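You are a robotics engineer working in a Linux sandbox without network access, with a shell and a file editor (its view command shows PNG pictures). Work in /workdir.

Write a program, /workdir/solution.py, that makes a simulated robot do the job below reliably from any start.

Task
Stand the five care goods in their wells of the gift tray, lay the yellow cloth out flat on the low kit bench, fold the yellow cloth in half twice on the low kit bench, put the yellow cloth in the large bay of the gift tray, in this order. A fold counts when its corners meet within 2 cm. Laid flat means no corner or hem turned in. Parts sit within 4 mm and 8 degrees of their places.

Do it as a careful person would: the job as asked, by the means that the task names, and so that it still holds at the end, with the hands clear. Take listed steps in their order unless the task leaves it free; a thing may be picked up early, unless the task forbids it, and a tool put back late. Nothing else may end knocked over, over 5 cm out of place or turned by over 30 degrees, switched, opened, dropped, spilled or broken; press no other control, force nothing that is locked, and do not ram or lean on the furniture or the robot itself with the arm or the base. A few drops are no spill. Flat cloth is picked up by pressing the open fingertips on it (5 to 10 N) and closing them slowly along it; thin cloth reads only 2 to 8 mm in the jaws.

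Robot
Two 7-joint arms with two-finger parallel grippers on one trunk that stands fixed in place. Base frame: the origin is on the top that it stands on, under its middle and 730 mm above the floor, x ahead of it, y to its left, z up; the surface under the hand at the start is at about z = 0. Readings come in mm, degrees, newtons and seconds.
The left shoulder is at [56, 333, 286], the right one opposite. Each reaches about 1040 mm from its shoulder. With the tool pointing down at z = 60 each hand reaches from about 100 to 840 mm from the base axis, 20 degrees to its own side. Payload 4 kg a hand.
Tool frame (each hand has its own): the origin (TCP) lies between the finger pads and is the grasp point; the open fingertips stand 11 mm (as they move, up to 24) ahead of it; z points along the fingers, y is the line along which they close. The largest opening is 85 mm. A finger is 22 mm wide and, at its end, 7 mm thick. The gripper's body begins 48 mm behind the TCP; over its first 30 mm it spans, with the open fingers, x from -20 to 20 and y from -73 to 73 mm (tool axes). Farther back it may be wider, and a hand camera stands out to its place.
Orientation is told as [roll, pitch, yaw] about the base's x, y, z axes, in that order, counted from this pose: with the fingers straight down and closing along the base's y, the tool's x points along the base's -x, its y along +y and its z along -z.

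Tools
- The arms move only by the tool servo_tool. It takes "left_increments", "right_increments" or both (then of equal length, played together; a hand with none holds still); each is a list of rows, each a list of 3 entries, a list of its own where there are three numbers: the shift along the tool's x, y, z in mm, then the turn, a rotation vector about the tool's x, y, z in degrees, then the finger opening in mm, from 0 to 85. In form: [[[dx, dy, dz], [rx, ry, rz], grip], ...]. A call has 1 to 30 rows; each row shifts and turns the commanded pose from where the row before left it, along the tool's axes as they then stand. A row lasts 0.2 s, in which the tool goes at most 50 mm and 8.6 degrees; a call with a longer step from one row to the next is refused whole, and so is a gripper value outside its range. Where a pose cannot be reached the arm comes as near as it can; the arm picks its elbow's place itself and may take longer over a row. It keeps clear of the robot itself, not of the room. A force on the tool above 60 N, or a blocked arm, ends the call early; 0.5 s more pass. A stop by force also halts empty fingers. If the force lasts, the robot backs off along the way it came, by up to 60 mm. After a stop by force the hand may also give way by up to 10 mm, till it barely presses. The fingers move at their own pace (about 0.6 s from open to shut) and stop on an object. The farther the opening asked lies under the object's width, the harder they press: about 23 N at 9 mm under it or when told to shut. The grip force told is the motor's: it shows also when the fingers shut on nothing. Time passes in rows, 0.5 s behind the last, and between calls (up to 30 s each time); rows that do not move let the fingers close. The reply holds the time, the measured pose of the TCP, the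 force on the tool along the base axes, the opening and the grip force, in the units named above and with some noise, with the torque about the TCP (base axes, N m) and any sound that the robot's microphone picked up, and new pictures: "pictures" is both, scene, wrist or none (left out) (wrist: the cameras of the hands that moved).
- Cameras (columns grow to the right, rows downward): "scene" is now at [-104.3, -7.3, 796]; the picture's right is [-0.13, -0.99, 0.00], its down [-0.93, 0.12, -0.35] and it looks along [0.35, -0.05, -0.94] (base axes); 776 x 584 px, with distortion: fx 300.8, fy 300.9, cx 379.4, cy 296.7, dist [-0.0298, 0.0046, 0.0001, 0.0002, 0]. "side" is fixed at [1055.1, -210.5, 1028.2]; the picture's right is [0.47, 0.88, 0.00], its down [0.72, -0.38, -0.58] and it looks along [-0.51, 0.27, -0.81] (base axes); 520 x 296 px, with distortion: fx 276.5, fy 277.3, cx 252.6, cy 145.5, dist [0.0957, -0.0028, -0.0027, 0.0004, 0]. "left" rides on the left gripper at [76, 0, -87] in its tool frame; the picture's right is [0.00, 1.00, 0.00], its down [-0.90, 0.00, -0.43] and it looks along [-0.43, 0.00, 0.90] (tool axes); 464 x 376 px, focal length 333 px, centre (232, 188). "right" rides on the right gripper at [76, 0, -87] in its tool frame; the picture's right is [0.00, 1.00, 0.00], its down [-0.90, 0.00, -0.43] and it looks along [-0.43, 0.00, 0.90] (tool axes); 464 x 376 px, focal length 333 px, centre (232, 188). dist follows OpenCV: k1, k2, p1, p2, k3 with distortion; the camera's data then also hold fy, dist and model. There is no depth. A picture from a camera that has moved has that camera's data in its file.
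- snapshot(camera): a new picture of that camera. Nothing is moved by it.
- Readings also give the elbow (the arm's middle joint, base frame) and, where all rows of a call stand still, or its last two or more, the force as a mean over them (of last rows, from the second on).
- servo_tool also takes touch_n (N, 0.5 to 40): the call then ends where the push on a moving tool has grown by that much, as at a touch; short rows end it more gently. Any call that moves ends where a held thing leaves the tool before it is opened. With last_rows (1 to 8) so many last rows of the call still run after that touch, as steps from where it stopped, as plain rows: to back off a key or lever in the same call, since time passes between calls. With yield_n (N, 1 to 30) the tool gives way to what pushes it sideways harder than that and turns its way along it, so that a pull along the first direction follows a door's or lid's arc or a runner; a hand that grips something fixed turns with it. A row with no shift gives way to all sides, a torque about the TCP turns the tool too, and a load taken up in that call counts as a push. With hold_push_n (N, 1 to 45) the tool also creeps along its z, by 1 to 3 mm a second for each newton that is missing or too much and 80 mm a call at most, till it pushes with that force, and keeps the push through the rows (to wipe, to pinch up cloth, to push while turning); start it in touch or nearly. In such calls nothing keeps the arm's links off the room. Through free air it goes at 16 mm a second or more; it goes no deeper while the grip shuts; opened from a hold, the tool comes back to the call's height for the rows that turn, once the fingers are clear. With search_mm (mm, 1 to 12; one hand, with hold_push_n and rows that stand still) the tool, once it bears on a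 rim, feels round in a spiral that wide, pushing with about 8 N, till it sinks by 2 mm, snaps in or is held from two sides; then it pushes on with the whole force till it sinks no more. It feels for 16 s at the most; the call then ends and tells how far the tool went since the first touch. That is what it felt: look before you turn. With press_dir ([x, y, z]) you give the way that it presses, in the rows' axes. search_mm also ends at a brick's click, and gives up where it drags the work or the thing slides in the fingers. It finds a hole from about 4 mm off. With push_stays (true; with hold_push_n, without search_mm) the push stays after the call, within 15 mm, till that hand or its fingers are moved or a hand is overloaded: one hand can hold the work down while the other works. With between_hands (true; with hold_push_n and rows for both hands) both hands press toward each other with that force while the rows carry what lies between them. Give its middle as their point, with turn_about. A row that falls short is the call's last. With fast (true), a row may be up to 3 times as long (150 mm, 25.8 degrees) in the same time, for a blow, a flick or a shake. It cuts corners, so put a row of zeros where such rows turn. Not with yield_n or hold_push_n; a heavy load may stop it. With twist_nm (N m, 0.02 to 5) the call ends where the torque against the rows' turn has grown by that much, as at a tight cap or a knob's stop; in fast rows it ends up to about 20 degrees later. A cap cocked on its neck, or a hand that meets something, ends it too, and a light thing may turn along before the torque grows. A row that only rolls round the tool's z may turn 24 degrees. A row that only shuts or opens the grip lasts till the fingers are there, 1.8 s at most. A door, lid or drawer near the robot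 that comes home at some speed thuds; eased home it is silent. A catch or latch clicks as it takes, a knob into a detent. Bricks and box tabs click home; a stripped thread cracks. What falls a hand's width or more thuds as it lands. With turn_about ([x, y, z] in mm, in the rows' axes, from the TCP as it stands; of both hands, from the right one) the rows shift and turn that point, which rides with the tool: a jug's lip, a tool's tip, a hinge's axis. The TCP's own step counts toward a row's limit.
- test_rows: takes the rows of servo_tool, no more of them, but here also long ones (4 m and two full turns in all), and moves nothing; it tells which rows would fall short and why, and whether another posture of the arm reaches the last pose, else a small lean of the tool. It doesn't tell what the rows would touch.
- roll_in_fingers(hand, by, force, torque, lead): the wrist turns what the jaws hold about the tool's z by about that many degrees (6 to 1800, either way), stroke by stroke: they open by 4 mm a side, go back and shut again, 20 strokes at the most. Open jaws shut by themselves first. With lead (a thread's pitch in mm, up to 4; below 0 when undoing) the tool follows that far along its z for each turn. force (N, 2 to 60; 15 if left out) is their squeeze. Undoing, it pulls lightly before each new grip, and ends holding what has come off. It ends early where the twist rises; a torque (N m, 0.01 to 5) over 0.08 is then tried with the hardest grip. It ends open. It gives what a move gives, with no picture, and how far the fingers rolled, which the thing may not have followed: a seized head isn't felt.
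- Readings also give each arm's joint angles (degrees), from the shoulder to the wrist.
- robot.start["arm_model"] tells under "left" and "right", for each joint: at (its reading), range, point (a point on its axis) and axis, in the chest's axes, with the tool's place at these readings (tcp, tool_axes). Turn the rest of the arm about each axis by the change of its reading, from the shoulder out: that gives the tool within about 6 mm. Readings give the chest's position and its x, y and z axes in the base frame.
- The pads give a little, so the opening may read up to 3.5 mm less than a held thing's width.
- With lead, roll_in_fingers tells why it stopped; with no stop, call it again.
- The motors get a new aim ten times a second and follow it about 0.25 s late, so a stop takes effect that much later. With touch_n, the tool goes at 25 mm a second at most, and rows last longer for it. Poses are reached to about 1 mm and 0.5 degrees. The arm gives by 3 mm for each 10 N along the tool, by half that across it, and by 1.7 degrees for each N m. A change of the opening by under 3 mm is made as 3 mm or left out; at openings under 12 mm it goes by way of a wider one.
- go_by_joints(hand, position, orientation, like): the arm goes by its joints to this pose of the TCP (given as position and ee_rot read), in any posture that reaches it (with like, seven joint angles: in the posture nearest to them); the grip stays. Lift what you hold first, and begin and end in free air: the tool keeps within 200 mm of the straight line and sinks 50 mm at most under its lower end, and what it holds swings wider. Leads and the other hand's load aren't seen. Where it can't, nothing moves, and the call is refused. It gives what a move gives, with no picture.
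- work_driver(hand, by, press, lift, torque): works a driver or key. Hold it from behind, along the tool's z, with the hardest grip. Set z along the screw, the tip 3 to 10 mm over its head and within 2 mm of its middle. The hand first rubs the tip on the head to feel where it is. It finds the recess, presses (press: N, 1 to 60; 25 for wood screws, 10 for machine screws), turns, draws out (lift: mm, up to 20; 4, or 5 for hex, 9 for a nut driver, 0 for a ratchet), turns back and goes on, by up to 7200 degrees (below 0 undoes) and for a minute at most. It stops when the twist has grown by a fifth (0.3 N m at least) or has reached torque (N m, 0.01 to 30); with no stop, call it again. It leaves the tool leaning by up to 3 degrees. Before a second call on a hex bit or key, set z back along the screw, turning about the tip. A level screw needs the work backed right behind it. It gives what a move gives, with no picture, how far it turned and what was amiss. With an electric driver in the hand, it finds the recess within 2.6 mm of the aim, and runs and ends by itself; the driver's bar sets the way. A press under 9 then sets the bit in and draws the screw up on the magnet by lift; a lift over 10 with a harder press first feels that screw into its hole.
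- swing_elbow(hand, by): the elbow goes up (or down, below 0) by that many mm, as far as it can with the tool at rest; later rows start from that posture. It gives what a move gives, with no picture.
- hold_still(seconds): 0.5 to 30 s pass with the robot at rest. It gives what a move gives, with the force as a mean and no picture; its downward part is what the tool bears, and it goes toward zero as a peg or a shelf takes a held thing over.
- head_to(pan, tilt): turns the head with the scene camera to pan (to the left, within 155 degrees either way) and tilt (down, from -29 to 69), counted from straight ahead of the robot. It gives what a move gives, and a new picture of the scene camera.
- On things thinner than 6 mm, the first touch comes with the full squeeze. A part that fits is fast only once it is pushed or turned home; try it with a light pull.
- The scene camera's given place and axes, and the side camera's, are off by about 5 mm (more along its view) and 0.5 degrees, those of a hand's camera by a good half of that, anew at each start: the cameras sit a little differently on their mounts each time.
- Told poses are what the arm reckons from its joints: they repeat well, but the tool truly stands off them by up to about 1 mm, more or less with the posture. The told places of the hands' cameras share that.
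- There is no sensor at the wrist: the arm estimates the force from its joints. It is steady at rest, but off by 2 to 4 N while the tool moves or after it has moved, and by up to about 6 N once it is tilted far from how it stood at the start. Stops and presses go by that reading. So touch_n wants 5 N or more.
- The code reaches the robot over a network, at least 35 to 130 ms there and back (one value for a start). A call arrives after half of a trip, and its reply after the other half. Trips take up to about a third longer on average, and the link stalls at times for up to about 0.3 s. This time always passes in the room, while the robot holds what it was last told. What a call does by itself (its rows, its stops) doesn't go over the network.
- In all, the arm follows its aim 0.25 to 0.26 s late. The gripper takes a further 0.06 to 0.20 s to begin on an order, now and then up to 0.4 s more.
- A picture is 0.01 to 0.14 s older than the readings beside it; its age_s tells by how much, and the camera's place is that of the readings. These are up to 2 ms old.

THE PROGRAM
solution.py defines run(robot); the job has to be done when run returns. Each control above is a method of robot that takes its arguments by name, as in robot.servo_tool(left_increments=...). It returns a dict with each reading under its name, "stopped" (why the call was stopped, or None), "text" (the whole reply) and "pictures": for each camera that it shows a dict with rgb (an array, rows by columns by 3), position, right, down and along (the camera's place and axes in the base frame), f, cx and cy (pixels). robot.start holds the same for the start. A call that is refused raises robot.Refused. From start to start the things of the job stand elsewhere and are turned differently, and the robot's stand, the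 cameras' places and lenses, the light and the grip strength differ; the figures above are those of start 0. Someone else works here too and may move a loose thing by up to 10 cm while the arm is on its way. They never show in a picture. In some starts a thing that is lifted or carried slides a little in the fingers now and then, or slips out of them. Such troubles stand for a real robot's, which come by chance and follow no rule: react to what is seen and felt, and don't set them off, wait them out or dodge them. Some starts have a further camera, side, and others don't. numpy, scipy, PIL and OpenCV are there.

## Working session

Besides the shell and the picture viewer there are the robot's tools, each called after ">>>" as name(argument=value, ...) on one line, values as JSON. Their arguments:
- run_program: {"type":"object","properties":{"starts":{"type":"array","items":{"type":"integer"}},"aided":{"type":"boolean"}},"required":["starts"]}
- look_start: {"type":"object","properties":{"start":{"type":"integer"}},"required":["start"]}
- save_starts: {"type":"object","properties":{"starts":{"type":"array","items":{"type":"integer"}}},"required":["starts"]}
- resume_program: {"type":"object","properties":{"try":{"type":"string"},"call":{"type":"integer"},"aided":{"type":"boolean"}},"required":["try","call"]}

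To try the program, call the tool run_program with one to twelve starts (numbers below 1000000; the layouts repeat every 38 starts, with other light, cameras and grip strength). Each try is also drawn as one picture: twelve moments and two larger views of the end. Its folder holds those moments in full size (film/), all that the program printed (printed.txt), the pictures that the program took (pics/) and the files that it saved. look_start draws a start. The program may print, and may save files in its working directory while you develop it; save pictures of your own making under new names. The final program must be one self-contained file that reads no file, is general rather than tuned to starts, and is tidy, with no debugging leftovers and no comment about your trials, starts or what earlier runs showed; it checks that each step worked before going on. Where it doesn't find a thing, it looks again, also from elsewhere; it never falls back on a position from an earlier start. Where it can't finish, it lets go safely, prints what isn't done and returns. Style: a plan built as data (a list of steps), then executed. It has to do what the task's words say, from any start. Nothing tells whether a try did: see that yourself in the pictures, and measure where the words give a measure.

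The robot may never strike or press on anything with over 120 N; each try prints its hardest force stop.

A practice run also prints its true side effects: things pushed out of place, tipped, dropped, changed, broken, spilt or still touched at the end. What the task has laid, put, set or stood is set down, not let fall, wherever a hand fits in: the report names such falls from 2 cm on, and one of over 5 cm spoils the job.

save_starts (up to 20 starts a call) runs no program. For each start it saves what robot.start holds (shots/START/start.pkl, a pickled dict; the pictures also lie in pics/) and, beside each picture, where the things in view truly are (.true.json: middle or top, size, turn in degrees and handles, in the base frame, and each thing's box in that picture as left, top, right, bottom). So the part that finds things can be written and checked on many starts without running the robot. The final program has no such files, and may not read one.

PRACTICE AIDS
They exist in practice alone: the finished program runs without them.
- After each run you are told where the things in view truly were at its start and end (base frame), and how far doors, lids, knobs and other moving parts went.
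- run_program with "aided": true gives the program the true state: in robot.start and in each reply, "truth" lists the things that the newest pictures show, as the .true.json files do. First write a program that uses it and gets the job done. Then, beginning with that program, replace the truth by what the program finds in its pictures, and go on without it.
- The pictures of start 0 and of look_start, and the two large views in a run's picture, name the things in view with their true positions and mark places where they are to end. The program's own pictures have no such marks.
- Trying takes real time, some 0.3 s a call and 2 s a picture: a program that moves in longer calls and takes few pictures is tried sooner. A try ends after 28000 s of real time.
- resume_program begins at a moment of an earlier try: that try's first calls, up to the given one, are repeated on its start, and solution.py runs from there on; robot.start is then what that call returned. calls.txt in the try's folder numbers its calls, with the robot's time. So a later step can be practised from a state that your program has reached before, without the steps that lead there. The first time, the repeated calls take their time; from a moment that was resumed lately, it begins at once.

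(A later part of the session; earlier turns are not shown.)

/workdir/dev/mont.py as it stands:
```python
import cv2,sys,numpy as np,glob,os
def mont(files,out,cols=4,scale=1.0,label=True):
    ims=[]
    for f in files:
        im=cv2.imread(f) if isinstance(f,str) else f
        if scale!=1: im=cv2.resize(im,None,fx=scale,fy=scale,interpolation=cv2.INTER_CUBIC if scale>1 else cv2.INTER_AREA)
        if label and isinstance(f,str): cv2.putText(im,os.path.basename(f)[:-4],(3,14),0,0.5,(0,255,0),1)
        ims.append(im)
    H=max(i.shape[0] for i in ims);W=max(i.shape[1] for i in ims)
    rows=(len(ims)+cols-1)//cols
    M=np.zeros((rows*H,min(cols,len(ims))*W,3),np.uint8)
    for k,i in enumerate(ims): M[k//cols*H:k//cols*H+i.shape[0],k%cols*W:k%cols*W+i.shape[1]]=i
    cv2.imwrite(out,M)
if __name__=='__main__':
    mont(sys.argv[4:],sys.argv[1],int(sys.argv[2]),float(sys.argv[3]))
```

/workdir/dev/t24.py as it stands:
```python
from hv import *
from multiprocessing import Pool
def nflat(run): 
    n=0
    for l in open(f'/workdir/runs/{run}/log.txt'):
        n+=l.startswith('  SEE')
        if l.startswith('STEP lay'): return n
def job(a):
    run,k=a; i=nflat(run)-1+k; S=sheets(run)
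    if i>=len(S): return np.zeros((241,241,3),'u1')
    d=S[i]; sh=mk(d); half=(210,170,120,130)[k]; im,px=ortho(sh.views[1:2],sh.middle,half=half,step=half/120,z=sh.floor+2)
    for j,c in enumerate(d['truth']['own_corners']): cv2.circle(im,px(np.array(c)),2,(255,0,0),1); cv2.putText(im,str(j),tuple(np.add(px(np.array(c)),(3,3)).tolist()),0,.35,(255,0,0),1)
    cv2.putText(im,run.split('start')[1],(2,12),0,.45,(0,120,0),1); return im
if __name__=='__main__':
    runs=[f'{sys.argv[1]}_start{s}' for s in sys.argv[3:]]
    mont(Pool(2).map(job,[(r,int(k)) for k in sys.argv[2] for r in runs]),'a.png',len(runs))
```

```bash
cd /workdir; cat dev/xs.py dev/starts.py dev/x7.py; cat dev/t32.py; python3 dev/t32.py 028; for s in 0 4 7 37 25 27 36 17 30 22 5 14; do echo == $s; grep -E "stagger|retry|MISSED" runs/028_start$s/log.txt; done
```

```text
class Stub:
    heap=None
    class top:
        inset=staticmethod(lambda p: np.full(np.shape(p)[:-1],999.))
    def __init__(s,arms): s.arms=arms; s.mount=np.zeros(6)
    def solids(s): return [Solid(np.array([322,371,13.]),rpy(0,0,45)@DOWN,(210,286,26))]
    look=Bench.look; view=Bench.view
def resumed(robot):
    arms=Arms(robot); f=Folder(arms,Stub(arms)); f.centre=np.array([390.,-50]); 
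    for h in HANDS: arms.grip[h]=min(85,arms.width(h))
    return arms,f
def stage(arms,tag,pics='scene',hands=HANDS):
    arms.play({h:[[[0,0,0],[0,0,0],arms.grip[h]]] for h in hands},pictures=pics)
    C=np.array(truth(arms)['own_corners']); 
    log('>',tag,str(C.astype(int).tolist()).replace(' ',''),truth(arms)['lies_open'],[arms.width(h) for h in hands]); return C
def dist(C,a,b): return round(float(np.linalg.norm(C[a]-C[b])))
def spread(C): return np.sort(np.linalg.norm(C[:,None]-C,axis=-1),axis=1).max(0).round()[[1,3]].tolist()
def ccw(C):
    C=C[:,:2]; m=C.mean(0); return C[np.argsort([heading(c-m) for c in C])]
def stretch(f,a,b,by=15,force=7):
    arms=f.arms; line=unit(a-b); best=None
    for order in ((a,b),(b,a)):
        for fl in itertools.product((0,90,180,270),repeat=2):
            poses={h:(at(p+30*unit((a+b)/2-p),40),rpy(0,0,heading(line)+k)) for h,p,k in zip(HANDS,order,fl)}
            w=min(min(arms.ease(h,*poses[h]) for h in HANDS),arms.apart(*poses.values()))
            if not best or w>best[0]: best=w,poses
    poses=best[1]
    for h in HANDS:
        here=arms.pose(h)[0]; arms.go({h:[(at(here,max(here[2],135)),),(at(poses[h][0],110),poses[h][1],22),(poses[h][0],)]})
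    f.touch(HANDS)
    arms.go({h:[(None,),(arms.pose(h)[0]+at(by*unit(poses[h][0][:2]-(a+b)/2),0),)] for h in HANDS},step=3,hold_push_n=force)
    show(arms,'stretched')
    arms.go({h:[raised(arms.pose(h),15),raised(arms.pose(h),110)] for h in HANDS},step=25)

STARTS={(648, 372): 0, (692, 358): 1, (676, 375): 2, (650, 428): 3, (648, 393): 4, (671, 348): 5, (636, 311): 6, (640, 371): 7, (688, 380): 8, (674, 349): 9, (671, 370): 10, (626, 427): 11, (653, 378): 12, (627, 419): 13, (623, 375): 14, (614, 405): 15, (676, 390): 16, (634, 384): 17, (571, 375): 18, (615, 465): 19, (610, 325): 20, (663, 376): 21, (647, 413): 22, (673, 385): 23, (656, 394): 24, (647, 441): 25, (642, 397): 26, (635, 387): 27, (587, 429): 28, (633, 369): 29, (667, 394): 30, (642, 335): 31, (650, 436): 32, (654, 421): 33, (619, 377): 34, (638, 370): 35, (676, 370): 36, (644, 404): 37}
def which(arms):
    c=np.array(truth(arms)['centre'][:2]); return STARTS[min(STARTS,key=lambda k:np.linalg.norm(c-k))]
ROUNDS=9; WATCH=False
RISE=20; V2=(14,46,22,9,5); V3=(25,15,26)
def run(robot):
    global V2,V3,WATCH,RISE
    arms=Arms(robot); k=[0,4,7,37,25,27,36,17,30,22,5,14].index(which(arms))
    V2=[(14,46,22,9,4.5),(14,50,22,9,4.5),(14,46,22,9,4.5)][k%3]; RISE=[15,30,35][k%3]; V3=[(20,14,28),(25,11,26),(12,17,30),(25,12,26)][k%4]; log('V',V2+(RISE,),V3)
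    bench=Bench(arms); bench.survey(); f=Folder(arms,bench); out=[]
    steps=(f.lay_flat,f.fold_once,f.fold_again,f.pack)
    for i,step in enumerate(steps):
        WATCH=i>1
        ok=step(); log('STEP',step.__name__,ok,arms.now['clock'],_traced.n)
        C=np.array(truth(arms)['own_corners']); D=np.sort(np.linalg.norm(C[:,None]-C,axis=-1),axis=1)
        out.append(round(D[:,1 if step==f.fold_once else 3].max()) if i else ok)
        if not ok and (i==0 or out[-1]>35): break
    print(out)
# gather of each layer during the fold-2 pinch (front+back travel), and jaw readings
import sys,re,ast,glob,numpy as np
from sv import way,heading
def C(l): return np.array(ast.literal_eval(re.search(r'\[\[.*?\]\]',l.replace(' ','')).group(0)),float)
def sp(c,n=3): return int(round(np.linalg.norm(c[:,None,:n]-c[:,:n],axis=-1).max()))
f=lambda a:'/'.join(str(int(round(x))) for x in a)
for run in [r for n in sys.argv[1:] for r in sorted(glob.glob(f'/workdir/runs/{n}_start*'))]:
    T=open(run+'/log.txt').read(); V=(re.findall(r'^V (.*)',T,re.M) or [''])[0].replace(' ','').replace("'",'')
    for m in re.finditer(r'STEP fold_once True',T):
        c1=C([l for l in T[:m.start()].split('\n') if l.startswith('SHEET')][-1].split('(')[1])
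        A=T[m.end():].partition('STEP fold_again')[0]
        try:
            hands,pick,ang,fw=re.findall(r"  plan (\[.*\]) (\S+) (\S+) (\S+)",A)[0]; pick,ang,fw=map(float,(pick,ang,fw)); H=C(re.findall(r'HOLD 1 (.*)',A)[0])
            S=[l for l in A.split('\n') if l.startswith('>')]; c2=C([l for l in A.split('\n') if l.startswith('SHEET')][-1].split('(')[1])
        except Exception: continue
        u=way(pick+fw); fr=(c1[:,:2]-H.mean(0))@u
        o=sorted(range(4),key=lambda k:(fr[k]<0,(-1 if fr[k]>0 else 1)*c1[k,2]))
        loose=int(hands.startswith("['right"))
        out=[]
        for l in S:
            if l.split()[1] in ('up','laid'): out.append(l.split()[1]+' w'+str(ast.literal_eval(l[l.rindex('['):])[0])); continue
            g=np.abs(fr[o])-np.abs((C(l)[o,:2]-H.mean(0))@u); out.append(f"{l.split()[1]} top {g[0]+g[3]:.0f} low {g[1]+g[2]:.0f} w{ast.literal_eval(l[l.rindex('['):])[0]}")
        print(run.split('/')[-1][1:].replace('_start','.'),V.split(')')[0][1:],'|'.join(out),'=',sp(c2))
28.0 14,46,22,9,4.5,15 cone top 6 low 5 w46.3|part top 28 low 25 w22.0|shut top 30 low 27 w3.2|z40 top 60 low 57 w3.2|up w3.2|laid w3.2 = 11
28.14 14,46,22,9,4.5,35 cone top 11 low 10 w46.4|part top 35 low 33 w19.9|shut top 59 low 55 w3.2|z40 top 99 low 94 w3.2|up w3.2|laid w3.2 = 8
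28.17 14,50,22,9,4.5,30 cone top 11 low 13 w50.3|part top 39 low 38 w21.8|shut top 60 low 58 w3.1|z40 top 88 low 88 w3.1|up w3.1|laid w3.1 = 9
28.22 14,46,22,9,4.5,15 cone top 9 low 8 w46.4|part top 32 low 29 w20.7|shut top 33 low 30 w2.7|z40 top 64 low 60 w2.7|up w2.7|laid w2.7 = 11
28.25 14,50,22,9,4.5,30 cone top 8 low 6 w50.0|part top 33 low 30 w21.8|shut top 39 low 34 w10.0|z40 top 61 low 53 w10.0|up w10.4|laid w2.2 = 122
28.27 14,46,22,9,4.5,35 cone top 9 low 8 w46.0|part top 33 low 33 w18.4|shut top 57 low 57 w3.6|z40 top 91 low 91 w3.6|up w3.6|laid w3.6 = 10
28.30 14,46,22,9,4.5,35 cone top 8 low 7 w46.2|part top 32 low 31 w18.1|shut top 32 low 31 w4.4|z40 top 55 low 53 w4.4|up w4.4|laid w4.4 = 12
28.36 14,46,22,9,4.5,15 cone top 5 low 4 w46.4|part top 26 low 25 w21.6|shut top 27 low 25 w3.5|z40 top 58 low 57 w3.5|up w3.5|laid w3.5 = 12
28.37 14,46,22,9,4.5,15 cone top 6 low 6 w46.0|part top 28 low 26 w20.8|shut top 28 low 25 w2.7|z40 top 57 low 55 w2.7|up w2.7|laid w2.7 = 11
28.4 14,50,22,9,4.5,30 cone top 9 low 7 w50.4|part top 35 low 34 w19.9|shut top 41 low 37 w12.5|z40 top 64 low 60 w12.5|up w12.5|laid w12.5 = 23
28.5 14,50,22,9,4.5,30 cone top 7 low 5 w50.4|part top 34 low 31 w20.4|shut top 59 low 42 w2.8|z40 top 87 low 66 w2.8|up w2.8|laid w2.8 = 49
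28.7 14,46,22,9,4.5,35 cone top 18 low 14 w46.4|part top 42 low 38 w20.4|shut top 57 low 40 w2.8|z40 top 89 low 66 w2.8|up w2.8|laid w2.8 = 28
== 0
   stagger 7.1 6.6
== 4
   stagger 4.8 10.0
== 7
   stagger 28.6 7.5
== 37
   stagger 3.7 4.6
== 25
   stagger 9.1 1.8
== 27
   stagger 3.9 4.4
== 36
   stagger 1.7 0.5
== 17
   stagger 6.3 5.6
== 30
   stagger 4.9 3.4
== 22
   stagger 6.1 5.8
== 5
   stagger 29.4 11.1
== 14
   stagger 6.6 6.8
```

```bash
cd /workdir; cat dev/t28.py; python3 dev/t28.py 23 028; cat dev/t33.py dev/sv.py dev/hv.py dev/dbg.py
```

```text
# fold-2 / transfer summary from logs, in the frame of the fold
import sys,re,ast,glob,numpy as np
from sv import way,heading
def C(l): return np.array(ast.literal_eval(re.search(r'\[\[.*?\]\]',l.replace(' ','')).group(0)),float)
def sp(c,n=3): return int(round(np.linalg.norm(c[:,None,:n]-c[:,:n],axis=-1).max()))
f=lambda a:'/'.join(str(int(round(x))) for x in a)
for run in [r for n in sys.argv[2:] for r in sorted(glob.glob(f'/workdir/runs/{n}_start*'))]:
    T=open(run+'/log.txt').read(); V=(re.findall(r'^V (.*)',T,re.M) or [''])[0].replace(' ','').replace("'",'')
    for m in re.finditer(r'STEP fold_once True',T):
        c1=C([l for l in T[:m.start()].split('\n') if l.startswith('SHEET')][-1].split('(')[1])
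        A,_,B=T[m.end():].partition('STEP fold_again'); B=B.split('STEP')[0]
        try:
            pick,ang,fw=map(float,re.findall(r"  plan \[.*\] (\S+) (\S+) (\S+)",A)[0]); H=C(re.findall(r'HOLD 1 (.*)',A)[0])
            s={l.split()[1]:l for l in A.split('\n') if l.startswith('>')}; c2=C([l for l in A.split('\n') if l.startswith('SHEET')][-1].split('(')[1])
        except Exception: continue
        out=np.sign((H[0]-H[1])@way(pick)); fr=(c1[:,:2]-H.mean(0))@way(pick+fw)
        o=sorted(range(4),key=lambda k:(fr[k]<0,(-1 if fr[k]>0 else 1)*c1[k,2]))  # bottom to top after the fold
        u,v=-way(ang+fw),out*way(ang); a=c2[o,:2]@u; b=c2[o,:2]@v; l1=np.abs(fr[o]); b1=(c1[o,:2]-H.mean(0))@way(pick)*out
        if '2' in sys.argv[1]: print(run.split('/')[-1][1:].replace('_start','.'),V.split(')')[0][1:],'f1 len',f(l1-147),'lat',f(b1-b1.max()),'w',s['up'].split(']] ')[1][4:].replace(' ','') if 'up' in s else '','hang',f(C(s['up'])[o,2].min()-C(s['up'])[o,2]) if 'up' in s else '','end len',f(a-a.max()),'lat',f(b-b.max()),'=',sp(c2))
        if '3' in sys.argv[1] and '> shut' in B:
            print(run.split('/')[-1][1:].replace('_start','.'),V.split(')')[1][1:],sp(c2),*[f"{l.split()[1]} {sp(C(l))}({sp(C(l),2)})"+(l.split()[-1] if l.split()[1] in('shut','up') else '') for l in B.split('\n') if l.startswith('>')])
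28.0 14,46,22,9,4.5,15 f1 len 3/-3/-1/-2 lat 0/-6/0/-1 w [3.2,2.4] hang -4/-6/0/-6 end len -9/-8/0/-3 lat -2/-8/0/-3 = 11
28.0 20,14,28 11 open 11(11) shut 9(8)[3.2] z40 9(9) up 25(25)[2.8] laid 11(9) free 11(9)
28.14 14,46,22,9,4.5,35 f1 len 2/-4/-1/0 lat 0/-4/-2/0 w [3.2,2.1] hang -2/-5/0/-4 end len -7/-5/0/-3 lat 0/-8/-3/-4 = 8
28.14 25,12,26 8 open 8(8) shut 9(9)[1.1] z40 9(9) up 95(95)[0.0] laid 95(95)
28.17 14,50,22,9,4.5,30 f1 len 4/3/1/-4 lat 0/-2/-1/-1 w [3.1,2.4] hang -5/0/-3/-9 end len -7/0/-1/-6 lat 0/-6/0/-3 = 9
28.17 25,12,26 9 open 9(9) shut 9(9)[3.1] z40 9(9) up 43(40)[2.7] laid 8(8) free 8(8)
28.22 14,46,22,9,4.5,15 f1 len 1/0/2/-2 lat 0/-3/-6/-6 w [2.7,2.3] hang -5/-1/0/-12 end len -11/-2/0/-7 lat 0/-6/0/-2 = 11
28.22 25,11,26 11 open 11(11) shut 10(10)[2.7] z40 10(9) up 34(31)[2.3] laid 9(8) free 9(8)
28.25 14,50,22,9,4.5,30 f1 len 1/2/1/1 lat 0/0/0/-3 w [10.4,2.2] hang -44/0/0/-38 end len -60/0/0/-57 lat 0/-106/-99/-12 = 122
28.27 14,46,22,9,4.5,35 f1 len -1/2/0/-2 lat -2/0/-2/-4 w [3.6,2.4] hang -4/0/-1/-6 end len -10/0/0/-3 lat -2/-5/0/-6 = 10
28.27 25,11,26 10 open 10(10) shut 10(10)[2.4] z40 10(10) up 58(57)[2.0] laid 27(26) free 27(26)
28.30 14,46,22,9,4.5,35 f1 len 0/2/-1/-1 lat -2/0/-2/-4 w [4.4,2.2] hang -6/-1/0/-11 end len -12/-4/0/-7 lat 0/-3/0/-3 = 12
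28.30 20,14,28 12 open 12(12) shut 10(10)[4.1] z40 10(10) up 32(31)[3.7] laid 9(9) free 10(9)
28.36 14,46,22,9,4.5,15 f1 len -3/-3/1/0 lat 0/-4/-4/-2 w [3.5,1.9] hang -7/-3/0/-7 end len -12/-7/0/-3 lat -1/-7/-2/0 = 12
28.36 12,17,30 12 open 12(12) shut 11(11)[4.8] z40 10(10) up 12(12)[4.8] laid 8(8) free 8(8)
28.37 14,46,22,9,4.5,15 f1 len 1/-3/0/1 lat -3/-8/-3/0 w [2.7,2.1] hang -5/-5/0/-5 end len -11/-8/0/-2 lat -1/-8/-2/0 = 11
28.37 25,12,26 11 open 11(11) shut 9(8)[2.3] z40 9(7) up 17(17)[2.3] laid 8(8) free 8(8)
28.4 14,50,22,9,4.5,30 f1 len -1/4/-6/-1 lat -7/-7/0/-2 w [12.5,2.4] hang -6/0/-19/-20 end len -11/0/-16/-15 lat -16/-16/0/-10 = 23
28.4 25,11,26 23 open 23(23) shut 23(23)[2.4] z40 23(23) up 24(21)[1.9] laid 22(18) free 22(18)
28.5 14,50,22,9,4.5,30 f1 len 2/-1/3/-5 lat 0/-1/-2/-2 w [2.8,2.4] hang -31/-30/0/-42 end len -42/-37/0/-38 lat 0/-9/-25/-5 = 49
28.7 14,46,22,9,4.5,35 f1 len -2/4/-2/-1 lat 0/-4/0/-1 w [2.8,2.4] hang -22/-1/0/-25 end len -26/-5/0/-20 lat 0/-11/-9/-6 = 28
28.7 12,17,30 28 open 28(28) shut 26(26)[5.6] z40 26(26) up 26(24)[2.0] laid 54(54) free 54(54)
from sv import *
import glob,re
rows=[]
for s in sys.argv[3:]:
    run=f'/workdir/runs/{sys.argv[1]}_start{s}'; T=open(run+'/log.txt').read(); A=T.partition('STEP fold_once True')[2]
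    hand=re.findall(r"  plan \['(\w+)'",A)[0]
    R=sorted(glob.glob(run+'/pics/*_right.png')); 
    for k in sys.argv[2]:
        im=cv2.imread(R[int(k)+(1 if R[0].endswith('000_right.png') else 0)].replace('right',hand))[190:350,152:312]
        im=cv2.resize(im,None,fx=2,fy=2,interpolation=cv2.INTER_CUBIC); cv2.putText(im,f'{s}.{k}',(2,14),0,.5,(0,0,255),1); rows.append(im)
n=len(sys.argv[2]); rows=[rows[i*n+j] for j in range(n) for i in range(len(rows)//n)]
mont(rows,'a.png',len(sys.argv[3:]))
import sys,glob,pickle,re,ast; sys.path.insert(0,'/workdir/dev')
exec(open('/workdir/solution.py').read())
from mont import mont
def log(*a): pass
def sheets(run):
    out=[]
    with open(f'/workdir/runs/{run}/sheets.pkl','rb') as f:
        while True:
            try: out.append(pickle.load(f))
            except EOFError: return out
def mk(d): return Sheet([View(p,d['mount'],t) for p,t in d['views']],d['where'],d.get('floor',0))
def ortho(views,mid,half=230,step=1.8,z=2):
    ch=Chart(mid,half,z,step); im=np.zeros(ch.points.shape[:2]+(3,),'f4')
    for v in views[::-1]:
        uv=v.project(ch.points); k=v.shows(uv); im[k]=sample(v.rgb,uv)[k]
    im=np.ascontiguousarray(im[::-1,::-1,::-1]).astype('u1'); n=len(im)-1
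    return im,lambda xy:tuple((n-ch.pixel(xy)).round().astype(int).tolist())
def holds(run):
    out=[];cur=None
    for l in open(f'/workdir/runs/{run}/log.txt'):
        if l.startswith('  SEE'): out.append(None)
        if l.startswith(' HOLD'): cur=l
        if l.startswith('  plan') and 'None' not in l and cur and out: out[-1]=ast.literal_eval(re.search(r'\[\[.*\]\]',cur).group(0)); cur=None
    return out
def draw(run,step=1.8,sel=None):
    ims=[]; H=holds(run)
    for i,d in enumerate(sheets(run)):
        if sel and i not in sel: continue
        s=mk(d); im,px=ortho(s.views,s.middle if s.share>.04 else d['where'],step=step)
        if d['truth']:
            for k,c in enumerate(d['truth']['own_corners']): cv2.putText(im,str(k),tuple(np.add(px(np.array(c)),(-4,4)).tolist()),0,.4,(255,0,0),1)
        for p in (H[i] if i<len(H) and H[i] else []): cv2.circle(im,px(np.array(p)),4,(0,0,255),1)
        cv2.putText(im,f"{run.split('start')[1]}.{i} {s.share:.2f}",(2,12),0,.45,(0,120,0),1); ims.append(im)
    return ims
if __name__=='__main__':
    from multiprocessing import Pool
    runs=[f'{sys.argv[1]}_start{s}' for s in sys.argv[2:]]
    R=Pool(2).map(draw,runs)
    mont([i for r in R for i in r],'/workdir/dev/a.png',7)
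from sv import *
def panel(run,i,half=225,step=1.2):
    d=sheets(run)[i]; sh=mk(d); im,px=ortho(sh.views,sh.middle,half=half,step=step)
    ch=Chart(sh.middle,half,0,step); h=sample(sh.height.astype('f4'),sh.chart.pixel(ch.points))
    hm=cv2.applyColorMap(np.clip((h+3)*10,0,255).astype('u1'),cv2.COLORMAP_TURBO); hm[sample(sh.mask,sh.chart.pixel(ch.points))==0]=0
    hm=np.ascontiguousarray(hm[::-1,::-1])
    if d['truth']:
        for k,c in enumerate(d['truth']['own_corners']): cv2.circle(im,px(np.array(c)),2,(255,0,0),1)
    cv2.polylines(hm,[np.array([px(c) for c in sh.corners])],True,(255,255,255),1)
    cv2.putText(im,f"{run.split('start')[1]}.{i}",(2,12),0,.45,(0,120,0),1)
    return im,hm
if __name__=='__main__':
    half=float(sys.argv[2]); P=[panel(f'{sys.argv[1]}_start{a.split(".")[0]}',int(a.split(".")[1]),half,half/160) for a in sys.argv[3:]]
    mont([p[0] for p in P]+[p[1] for p in P],'a.png',len(P))

import time as _time
_T0 = _time.time()
def log(*a):
    with open('log.txt', 'a') as f:
        f.write(' '.join(str(np.round(x, 1).tolist()) if isinstance(x, (np.ndarray, float, np.floating)) else str(x) for x in a) + '\n')
def show(b, tag, hands=HANDS):
    L = b.now
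    log(tag, f"t{L['clock']:.0f}/{_time.time()-_T0:.0f}", *[f"|{h[0]} {np.round(L[h+'_position']).astype(int).tolist()} {np.round(L[h+'_ee_rot']).astype(int).tolist()} F{np.round(L[h+'_wrist_force']).astype(int).tolist()} w{L[h+'_gripper_width']} g{L[h+'_grip_force']:.0f}" for h in hands], (L['stopped'] or '')[:60])
def truth(b, name='yellow cloth'):
    for t in b.now.get('truth', []):
        if t['name'] == name: return t
def oc(b):
    t = truth(b)
    return (np.array(t['own_corners']).astype(int).tolist(), t['lies_open']) if t else None
NAMES={'tin':'tin of table wax','bottle':'small oil bottle','dauber':'turned wax dauber','stick':'blue filler stick','block':'red rubbing block'}
def err(bench,name,p,R):
    t=truth(bench.arms,NAMES[name])
    if p is None: return []
    return [p, round(lean_of(-R))]+(['err',p-t['centre'],t['tilt']] if t else [])

_play = Arms.play
def _traced(self, rows, pictures=None, **o):
    r = _play(self, rows, pictures, **o); L = self.now
    _traced.n += -(-len(next(iter(rows.values()))) // 30)
    with open('trace.txt', 'a') as f:
        f.write(f"{_traced.n} t{L['clock']:.0f} " + ' '.join(f"|{h[0]} {np.round(L[h+'_position']).astype(int).tolist()} {np.round(L[h+'_ee_rot']).astype(int).tolist()} F{np.round(L[h+'_wrist_force']).astype(int).tolist()} w{L[h+'_gripper_width']} q{np.round(L[h+'_joint angles']).astype(int).tolist()}".replace(', ', ',') for h in rows) + f" {list(o) or ''} {list(L['pictures']) or ''} {(L['stopped'] or '')[:90]}\n")
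    return r
_traced.n = 0
Arms.play = _traced

def dump(arms, move, held, mount, t):
    import pickle
    with open('held.pkl', 'ab') as f:
        pickle.dump(dict(name=move.name, held=held, mount=mount.copy(), truth=t, pic=arms.now['pictures']['left'], pose=arms.pose('left'), width=arms.width('left')), f)

def keep(arms, bench, sheet, where):
    import pickle
    with open('sheets.pkl', 'ab') as f:
        pickle.dump(dict(views=[v.raw for v in sheet.views], mount=bench.mount.copy(), where=where, floor=sheet.floor, truth=truth(arms), clock=arms.now['clock']), f)
```

```bash
cd /workdir/dev; export OMP_NUM_THREADS=1; python3 t33.py 028 0123 0 22 4 25 5 7 2>&1 | tail -3
```

```text
(no output)
```

View /workdir/dev/a.png

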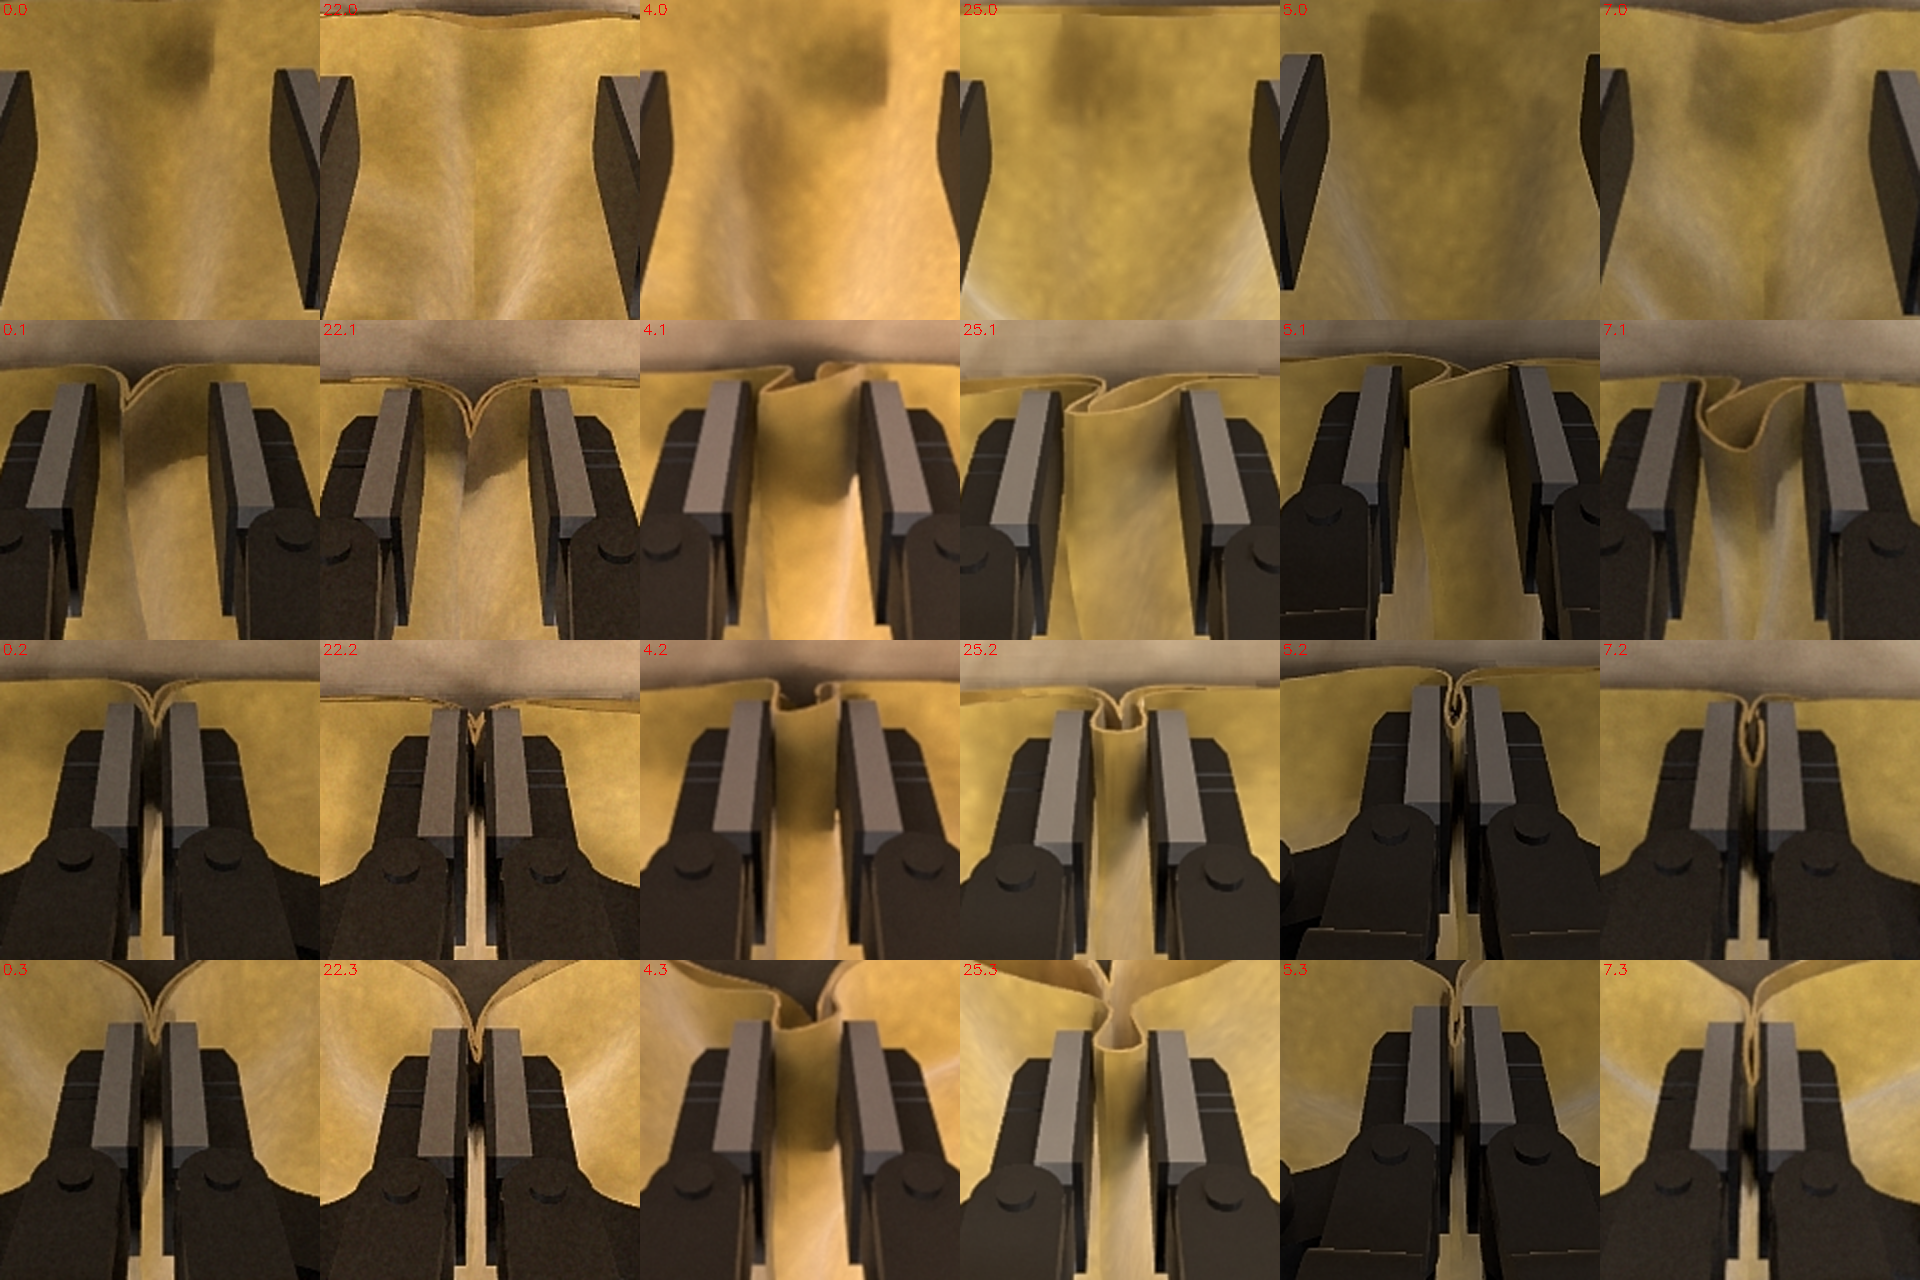

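```bash
cd /workdir/dev; export OMP_NUM_THREADS=1; python3 t28.py 3 026 027 | cut -c1-170; cat base.py
```

```text
26.14 25,11,26 11 open 11(10) shut 9(9)[2.5] z40 9(9) up 31(30)[2.5] laid 13(12) free 13(12)
26.17 25,11,26 12 open 12(12) shut 11(11)[2.7] z40 11(11) up 34(34)[2.4] laid 5(5) free 5(5)
26.25 25,15,26 16 open 16(16) shut 16(16)[4.8] z40 16(16) up 40(39)[2.2] laid 23(23) free 23(23)
26.36 12,17,30 11 open 10(10) shut 10(10)[4.5] z40 9(9) up 20(20)[4.5] laid 7(7) free 7(7)
26.37 25,11,26 14 open 14(13) shut 13(13)[2.7] z40 13(13) up 27(27)[2.1] laid 12(12) free 12(12)
26.5 12,17,30 19 open 19(14) shut 19(14)[4.4] z40 19(13) up 45(42)[2.4] laid 20(16) free 20(15)
27.0 20,14,28 18 open 18(18) shut 18(18)[4.3] z40 18(18) up 23(20)[2.4] laid 86(86) free 87(87)
27.14 25,12,26 38 open 38(38) shut 36(36)[3.6] z40 36(36) up 26(25)[2.1] laid 17(17) free 17(17)
27.30 20,14,28 18 open 18(18) shut 17(17)[3.7] z40 17(17) up 52(50)[3.0] laid 26(26) free 25(25)
27.36 12,17,30 19 open 19(19) shut 17(16)[2.9] z40 16(16) up 23(23)[2.9] laid 13(13) free 14(14)
27.4 25,11,26 33 open 33(32) shut 34(33)[2.9] z40 35(34) up 145(95)[1.7] laid 176(176) free 176(176)
27.7 12,17,30 21 open 21(21) shut 22(22)[3.2] z40 22(22) up 45(42)[2.4] laid 20(20) free 20(20)
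import functools
import itertools
import math
from collections import namedtuple

import numpy as np
import cv2
from scipy.spatial.transform import Rotation

HANDS = ('left', 'right')
DOWN = np.diag([-1.0, 1.0, -1.0])
UP = np.array([0.0, 0.0, 1.0])
Posture = namedtuple('Posture', 'elbow reach lean twist bend roll')


def unit(v):
    v = np.asarray(v, float)
    return v / (np.linalg.norm(v) + 1e-12)


def cross(a, b):
    return np.array([a[1] * b[2] - a[2] * b[1], a[2] * b[0] - a[0] * b[2], a[0] * b[1] - a[1] * b[0]])


def angle_between(a, b):
    return math.degrees(math.acos(max(-1.0, min(1.0, unit(a) @ unit(b)))))


def rpy(roll, pitch, yaw):
    return Rotation.from_euler('xyz', [roll, pitch, yaw], degrees=True).as_matrix() @ DOWN


def turn(vector):
    return cv2.Rodrigues(np.radians(np.asarray(vector, float)))[0]


def turn_of(matrix):
    return Rotation.from_matrix(matrix).as_rotvec(degrees=True)


def heading(v):
    return math.degrees(math.atan2(v[1], v[0]))


def way(angle):
    return np.array([math.cos(math.radians(angle)), math.sin(math.radians(angle))])


def wrap(angle):
    return (angle + 180.0) % 360.0 - 180.0


def at(xy, z):
    return np.array([xy[0], xy[1], z], float)


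class Arms:
    UPPER, FORE, HAND = 421.0, 314.5, 309.5

    def __init__(self, robot):
        self.robot = robot
        self.now = robot.start
        self.grip = {h: 85.0 for h in HANDS}
        chest = np.array(robot.start['chest position'], float)
        self.shoulder = {h: chest + robot.start['arm_model'][h]['point'][1] for h in HANDS}

    def pose(self, hand):
        return np.array(self.now[hand + '_position'], float), rpy(*self.now[hand + '_ee_rot'])

    def width(self, hand):
        return self.now[hand + '_gripper_width']

    def posture(self, hand, p, R):
        """The arm's posture for a pose, with the elbow up."""
        line = p - self.HAND * R[:, 2] - self.shoulder[hand]
        reach = np.linalg.norm(line)
        d = min(reach, self.UPPER + self.FORE - 1)
        a = (self.UPPER ** 2 - self.FORE ** 2 + d * d) / (2 * d)
        e = unit(line)
        elbow = a * e + math.sqrt(max(self.UPPER ** 2 - a * a, 0)) * unit(UP - e * e[2])
        fore = unit(d * e - elbow)
        hinge = unit(cross(fore, R[:, 2]))
        return Posture(self.shoulder[hand] + elbow, reach, math.degrees(math.atan2(elbow[:2] @ unit(e[:2]), elbow[2])), angle_between(hinge, unit(cross(elbow, fore))),
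                       angle_between(fore, R[:, 2]), math.degrees(math.atan2(cross(hinge, -R[:, 1]) @ R[:, 2], -hinge @ R[:, 1])))

    def ease(self, hand, p, R, passing=False):
        """How far a pose lies inside what the arm can do; below 0 it is out of reach."""
        arm = self.posture(hand, p, R)
        return min((arm.reach - 255) / 4, (722 - arm.reach) / 4, arm.lean + 12 * passing, (100 - arm.twist) / 2, 2 * (arm.bend - 8), 113 - arm.bend,
                   99 if passing else 162 - abs(arm.roll))

    def apart(self, *poses):
        """The least gap between the two hands and forearms."""
        parts = [[0, 0, z, 47] for z in range(-125, -340, -35)] + [[78, y, -100, 22] for y in (-25, 25)]
        parts = np.array(parts + [[0, y, -68, 20] for y in (-50, 0, 50)] + [[-30, 0, -100, 23]])
        balls = []
        for hand, (p, R) in zip(HANDS, poses):
            fore = np.linspace(p - self.HAND * R[:, 2], self.posture(hand, p, R).elbow, 7)
            balls.append((np.vstack([p + parts[:, :3] @ R.T, fore]), np.concatenate([parts[:, 3], np.full(7, 55)])))
        (a, ra), (b, rb) = balls
        return (np.linalg.norm(a[:, None] - b, axis=-1) - ra[:, None] - rb).min()

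    def reached(self, hand, pose):
        p, R = self.pose(hand)
        return np.linalg.norm(p - pose[0]) < 6 and np.linalg.norm(turn_of(R.T @ pose[1])) < 4

    def go_by_joints(self, hand, p, R):
        """Goes to a pose high in the air, in the arm's usual posture."""
        side, here = 1 if hand == 'left' else -1, self.pose(hand)[0]
        self.go({hand: [(at(here, max(here[2], 220)),)]})
        like = [-side * heading(p - self.shoulder[hand]), 25, 0, 90, 0, 65, side * self.posture(hand, p, R).roll]
        try:
            self.now = self.robot.go_by_joints(hand=hand, position=list(map(float, p)), like=like,
                                               orientation=Rotation.from_matrix(R @ DOWN).as_euler('xyz', degrees=True).tolist())
        except self.robot.Refused:
            self.now = self.robot.swing_elbow(hand=hand, by=300)
        log('  ->', self.now[hand + '_joint angles'])

    def straighten(self, hand):
        """Brings an empty arm back to its usual posture if its elbow has swung out or its wrist has turned over."""
        joints = self.now[hand + '_joint angles']
        if joints[1] < -15 or abs(joints[2]) > 75 or joints[5] < 0:
            log('STRAIGHTEN', joints)
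            azimuth = heading(self.pose(hand)[0] - self.shoulder[hand])
            self.go_by_joints(hand, at(self.shoulder[hand][:2] + 420 * way(azimuth), 220), rpy(0, 0, azimuth + 180))

    def legs(self, hand, stops):
        """Splits a path into shifts, swings of the tool's axis and twists about it that the wrist can follow."""
        p, R = self.pose(hand)
        grip = self.grip[hand]
        roll = self.posture(hand, p, R).roll
        told = self.now[hand + '_joint angles'][6] * (1 if hand == 'left' else -1)
        roll = told + wrap(roll - told)
        legs = []
        for stop in stops:
            q, Q, g = (tuple(stop) + (None, None))[:3]
            q = p if q is None else np.asarray(q, float)
            Q = R if Q is None else Q
            grip = grip if g is None else min(g, 85)
            axis = np.cross(R[:, 2], Q[:, 2])
            swing = unit(axis) * math.degrees(math.atan2(np.linalg.norm(axis), R[:, 2] @ Q[:, 2]))
            twist = turn_of((turn(swing) @ R).T @ Q)[2]
            for t in np.linspace(0, 1, 13)[1:]:
                roll += wrap(self.posture(hand, p + t * (q - p), turn(t * swing) @ R @ turn([0, 0, t * twist])).roll - roll)
            if abs(roll) > 190 and abs(twist) > 1:
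                twist -= math.copysign(360, roll)
                roll -= math.copysign(360, roll)
            legs.append((p, R, q - p, swing, twist, grip))
            p, R = q, Q
        return legs

    def trace(self, hand, stops):
        """Poses along a path, from its first stop on."""
        return [(p + t * shift, turn(t * swing) @ R @ turn([0, 0, t * twist]))
                for p, R, shift, swing, twist, _ in self.legs(hand, stops)[1:]
                for t in np.linspace(0, 1, 4 + int(np.linalg.norm(shift) / 12 + math.hypot(np.linalg.norm(swing), twist) / 8))]

    def rows(self, paths, step, angle):
        legs = {h: self.legs(h, stops) for h, stops in paths.items()}
        counts = np.max([[max(1, math.ceil(np.linalg.norm(l[2]) / step),
                              math.ceil(math.hypot(np.linalg.norm(l[3]), l[4]) / angle)) for l in ls]
                         for ls in legs.values()], axis=0)
        rows = {}
        for hand, ls in legs.items():
            rows[hand] = []
            for (p, R, shift, swing, twist, grip), n in zip(ls, counts):
                before = R
                for i in range(1, n + 1):
                    after = turn(swing * i / n) @ R @ turn([0, 0, twist * i / n])
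                    rows[hand].append([(before.T @ shift / n).tolist(), turn_of(before.T @ after).tolist(), float(grip)])
                    before = after
        return rows

    def play(self, rows, pictures=None, **options):
        total = len(next(iter(rows.values())))
        for i in range(0, total, 30):
            part = {h + '_increments': r[i:i + 30] for h, r in rows.items()}
            if pictures and i + 30 >= total:
                part['pictures'] = pictures
            self.now = self.robot.servo_tool(**part, **options)
            for hand, r in rows.items():
                self.grip[hand] = r[min(i + 30, total) - 1][2]
            if self.now['stopped']:
                break
        return self.now['stopped']

    def go(self, paths, step=45.0, angle=8.3, **options):
        return self.play(self.rows(paths, step, angle), **options)
```

```bash
cd /workdir/dev; cat sheet.py
```

```text
# ---------------------------------------------------------------- seeing the cloth

SIDE = 295.0
Tip = namedtuple('Tip', 'index point sides worth')


def left_of(v):
    return np.array([-v[1], v[0]])


def fit_line(points):
    """A point on the line through these points, its direction (first to last) and their spread about it."""
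    middle = points.mean(0)
    _, spread, axes = np.linalg.svd(points - middle, full_matrices=False)
    return middle, axes[0] * math.copysign(1, axes[0] @ (points[-1] - points[0])), spread[1] / math.sqrt(len(points))


def meeting(a, b):
    return a[0] + a[1] * ((b[0] - a[0]) @ left_of(b[1])) / (a[1] @ left_of(b[1]) + 1e-9)


def relief(views, chart, levels):
    """For each point of the chart, the height at which the grain in the pictures agrees best."""
    grains, scores = [], []
    for view in views:
        grain = np.log(view.rgb[..., :2].sum(-1) + 8)
        grain = cv2.GaussianBlur(grain, (0, 0), 0.8) - cv2.GaussianBlur(grain, (0, 0), 3)
        grains.append(grain / np.sqrt(cv2.GaussianBlur(grain * grain, (0, 0), 3) + 0.004 ** 2) * view.clear)
    for z in levels:
        laid = []
        for view, grain in zip(views, grains):
            lens = np.column_stack([np.diag([*view.focal, 0])[:, :2], [*view.centre, 1]])
            plane = np.column_stack([[0, chart.step, 0], [chart.step, 0, 0], at(chart.origin, z) - view.eye])
            laid.append(cv2.warpPerspective(grain, lens @ view.axes @ plane, chart.points.shape[:2], flags=cv2.INTER_LINEAR | cv2.WARP_INVERSE_MAP))
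        own = sum(grain * grain for grain in laid)
        scores.append(cv2.GaussianBlur(sum(laid) ** 2 - own, (0, 0), 3.5) / (cv2.GaussianBlur(own, (0, 0), 3.5) + 0.05))
    scores = np.array(scores)
    best = scores[1:-1].argmax(0) + 1
    a, b, c = (np.take_along_axis(scores, (best + k)[None], 0)[0] for k in (-1, 0, 1))
    return np.interp(best + np.clip(0.5 * (a - c) / np.minimum(a - 2 * b + c, -1e-6), -1, 1), np.arange(len(levels)), levels)


def cloth_in(view):
    """The chance of cloth at each pixel, with the pale sheen on its ridges filled in."""
    chance = view.colour('cloth')
    disc = cv2.getStructuringElement(cv2.MORPH_ELLIPSE, (11, 11))
    closed = cv2.morphologyEx(((chance > 0.4) | (view.clear == 0)).astype(np.uint8), cv2.MORPH_CLOSE, disc)
    pale = (view.tint[..., 2] > 0.1) & (view.tint[..., 1] < 0.17)
    patches = cv2.findContours((closed | pale) * view.clear, cv2.RETR_EXTERNAL, cv2.CHAIN_APPROX_NONE)[0]
    return np.maximum(chance, cv2.erode(cv2.fillPoly(0 * closed, patches, 1), np.ones((5, 5))))


class Sheet:
    """The cloth as it lies: the outline that all the pictures agree on, anticlockwise, and the tips on it."""
    STEP = 2.0

    def __init__(self, views, middle, floor=0):
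        self.views, self.floor, self.chart = views, floor, Chart(middle, 300, floor + 2, 1.25)
        yellow, shown = 1.0, False
        for view in views:
            uv = view.project(self.chart.points)
            yellow = np.minimum(yellow, np.where(view.shows(uv), sample(cloth_in(view), uv), 1))
            shown |= view.shows(uv)
        mask = cv2.morphologyEx(((yellow > 0.4) & shown).astype(np.uint8), cv2.MORPH_CLOSE, np.ones((3, 3)))
        patch = largest_patch(mask)
        self.share = 0 if patch is None else cv2.contourArea(patch) * self.chart.step ** 2 / SIDE ** 2
        if self.share < 0.04:
            return
        self.mask = cv2.fillPoly(0 * mask, [patch], 1)
        self.middle = self.chart.points[self.mask > 0].mean(0)[:2]
        self.whole = bool(shown[cv2.dilate(self.mask, np.ones((9, 9))) > 0].all())
        ring = self.chart.place(patch)
        ring = ring[::-1] if cv2.contourArea(ring.astype(np.float32), True) < 0 else ring
        ring = sum(np.roll(ring, k, 0) for k in (-1, 0, 1)) / 3
        along = np.concatenate([[0], np.cumsum(np.linalg.norm(np.diff(ring, axis=0), axis=1))])
        self.ring = np.column_stack([np.interp(np.arange(0, along[-1], self.STEP), along, c) for c in ring.T])
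        self.tips = sorted(self.find_tips(), key=lambda tip: -tip.worth)

    def stretch(self, index, start, end):
        """The outline from start to end millimetres on from one of its points."""
        steps = np.arange(0, abs(end - start) + 1, self.STEP) * math.copysign(1, end - start) + start
        return self.ring[(index + np.rint(steps / self.STEP).astype(int)) % len(self.ring)]

    def height(self):
        """The height of each point of the chart over what the cloth lies on."""
        height = relief(self.views, self.chart, self.floor + np.arange(-6, 52, 1.5))
        beside = cv2.dilate(self.mask, np.ones((31, 31))) > cv2.dilate(self.mask, np.ones((13, 13)))
        return height - np.clip(np.median(height[beside]), self.floor - 3, self.floor + 3)

    def near(self, xy, radius):
        """The part of the chart that is cloth and lies within radius of a point."""
        return (np.linalg.norm(self.chart.points[..., :2] - xy, axis=-1) < radius) & (self.mask > 0)

    def find_tips(self):
        ahead, behind = (np.roll(self.ring, k, 0) - self.ring for k in (-8, 8))
        turned = np.degrees(np.arctan2(behind[:, 1] * ahead[:, 0] - behind[:, 0] * ahead[:, 1], (ahead * behind).sum(1))) % 360
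        for index in np.flatnonzero((turned < 140) & (turned <= np.min([np.roll(turned, k) for k in range(-7, 8)], 0))):
            lines = [fit_line(self.stretch(index, sign * 5, sign * 38)) for sign in (1, -1)]
            point = meeting(*lines)
            blunt = np.linalg.norm(self.stretch(index, -10, 10) - point, axis=1).min()
            point = point if blunt < 8 else self.ring[index]
            skew, rough = abs(angle_between(lines[0][1], lines[1][1]) - 88), max(lines[0][2], lines[1][2])
            low, high = np.median(self.height[self.near(point, 22)]), np.percentile(self.height[self.near(point, 45)], 75)
            doubt = 0.07 * skew + 0.7 * rough + 0.25 * max(low, 2) + 0.1 * max(high, 2) - 4.6
            log('   tip', point, round(skew), rough, low, high, round(100 / (1 + math.exp(doubt))))
            yield Tip(index, point, [line[1] for line in lines], 1 / (1 + math.exp(doubt)))

    def corners(self):
        """The corners, anticlockwise, of the four straight lines that fit the outline best."""
        box = cv2.boxPoints(cv2.minAreaRect(self.ring.astype(np.float32))).astype(float)
        box = box[::-1] if cv2.contourArea(box.astype(np.float32), True) < 0 else box
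        for _ in range(3):
            sides = [(a, unit(b - a), np.linalg.norm(b - a)) for a, b in zip(box, np.roll(box, -1, 0))]
            nearest = np.argmin([np.abs((self.ring - a) @ left_of(along)) for a, along, _ in sides], 0)
            lines = []
            for k, (a, along, length) in enumerate(sides):
                points = self.ring[(nearest == k) & (np.abs((self.ring - a) @ along - length / 2) < 0.42 * length)]
                lines.append(fit_line(points) if len(points) > 5 else (a, along))
            box = np.array([meeting(lines[k - 1], lines[k]) for k in range(4)])
        return box

    def flaw(self, corner):
        """How high the cloth stands near a corner."""
        near = self.near(corner, 60) & (cv2.erode(self.mask, np.ones((5, 5))) > 0)
        return np.percentile(self.height[near], 90) if near.any() else 99

    def misfit(self, length, width):
        """How far the outline is from a rectangle of this size, in millimetres."""
        sides = np.linalg.norm(self.corners - np.roll(self.corners, -1, 0), axis=1)
        sizes = min(np.abs(sides - np.tile(size, 2)).max() for size in ((length, width), (width, length)))
        missing = max(np.linalg.norm(self.ring - corner, axis=1).min() for corner in self.corners)
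        quad = self.corners.astype(np.float32)
        astray = max(abs(cv2.pointPolygonTest(quad, tuple(point), True)) for point in self.ring[::3])
        return sizes, missing, astray
```

```bash
cd /workdir; for r in 019 020 021 022 023 024 025 026 027 028; do echo -n "$r: "; for d in runs/${r}_start*; do s=${d##*start}; n=$(sed '/STEP lay_flat/q' $d/log.txt | grep -c '^SHEET'); ok=$(grep -m1 'STEP lay_flat' $d/log.txt | awk '{print substr($3,1,1) int($4)}'); echo -n "$s:$n$ok "; done; echo; done; cat dev/st.sh; cat dev/t27.py
```

```text
019: 0:3T119 14:2T77 17:3T124 20:4T146 22:3T123 3:3T125 30:3T121 5:3T120 6:5T208 9:6T262 
020: 3:2 
021: 30:2 
022: 0:4T127 1:8T322 14:5T180 17:4T154 2:9F347 20:5T173 22:4T152 3:5T204 30:4T151 5:4T146 6:9T288 9:5T181 
023: 10:7T255 11:5T186 12:4T129 2:10T433 25:4T152 27:4T154 35:10F404 36:4T154 37:4T148 4:5T186 7:5T172 8:4T148 
024: 0:4T128 12:4F183 14:3T106 17:4T156 22:4F164 25:4T153 27:4T153 30:4T153 36:4T154 37:4T150 5:4T146 8:4F183 
025: 38:3T109 42:6F295 43:4T159 45:6T220 52:3T102 55:5T165 60:5T182 63:4T147 65:4T158 68:3T126 74:3T117 75:4T152 
026: 0:3T102 14:3T104 17:5T200 22:4T153 25:4T153 27:4T158 30:4T152 36:4T149 37:4T148 4:6F213 5:4T151 7:6F245 
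027: 0:3T103 14:3T106 17:4T152 22:4T159 25:4T152 27:4T153 30:4T150 36:4T154 37:4T151 4:5T178 5:4T146 7:4T144 
028: 0:4T129 14:3T107 17:4T153 22:4T153 25:4T152 27:4T155 30:4T150 36:4T149 37:4T150 4:7T254 5:4T143 7:4T146 
#!/bin/bash
# stage summary: st.sh RUN starts...
r=$1; shift
for s in "$@"; do echo "== $s $(grep '^V' /workdir/runs/${r}_start$s/log.txt)"; sed -n '/STEP lay/,$p' /workdir/runs/${r}_start$s/log.txt | grep "^>\|STEP\|plan \[\|MISSED\|plan 0" | sed 's/, /,/g' | cut -c1-130; done
import os
from t24 import *
def job(a):
    run,k=a
    try: i=nflat(run)-1+k; d=sheets(run)[i]
    except Exception: return None
    sh=mk(d); C=np.array(d['truth']['own_corners']); D=np.sort(np.linalg.norm(C[:,None]-C,axis=-1),axis=1)
    size=sorted(cv2.minAreaRect(sh.ring.astype('f4'))[1])
    return round(D[:,1 if k==1 else 3].max()),run[1:].replace('_start','.'),np.round(size).astype(int).tolist(),round(100*sh.share/(.5,.25)[k>1]),np.round(sh.misfit(SIDE/(1+(k>1)),SIDE/2)).astype(int).tolist(),round(sh.flaw(C[:,:2].mean(0) if k>1 else C[0,:2]),1)
if __name__=='__main__':
  for k in map(int,sys.argv[1]):
    R=Pool(2).map(job,[(os.path.basename(r),k) for n in sys.argv[2:] for r in glob.glob(f'/workdir/runs/{n}_start*')])
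    print('; '.join(' '.join(map(str,r)).replace(', ',',') for r in sorted(filter(None,R))))
```

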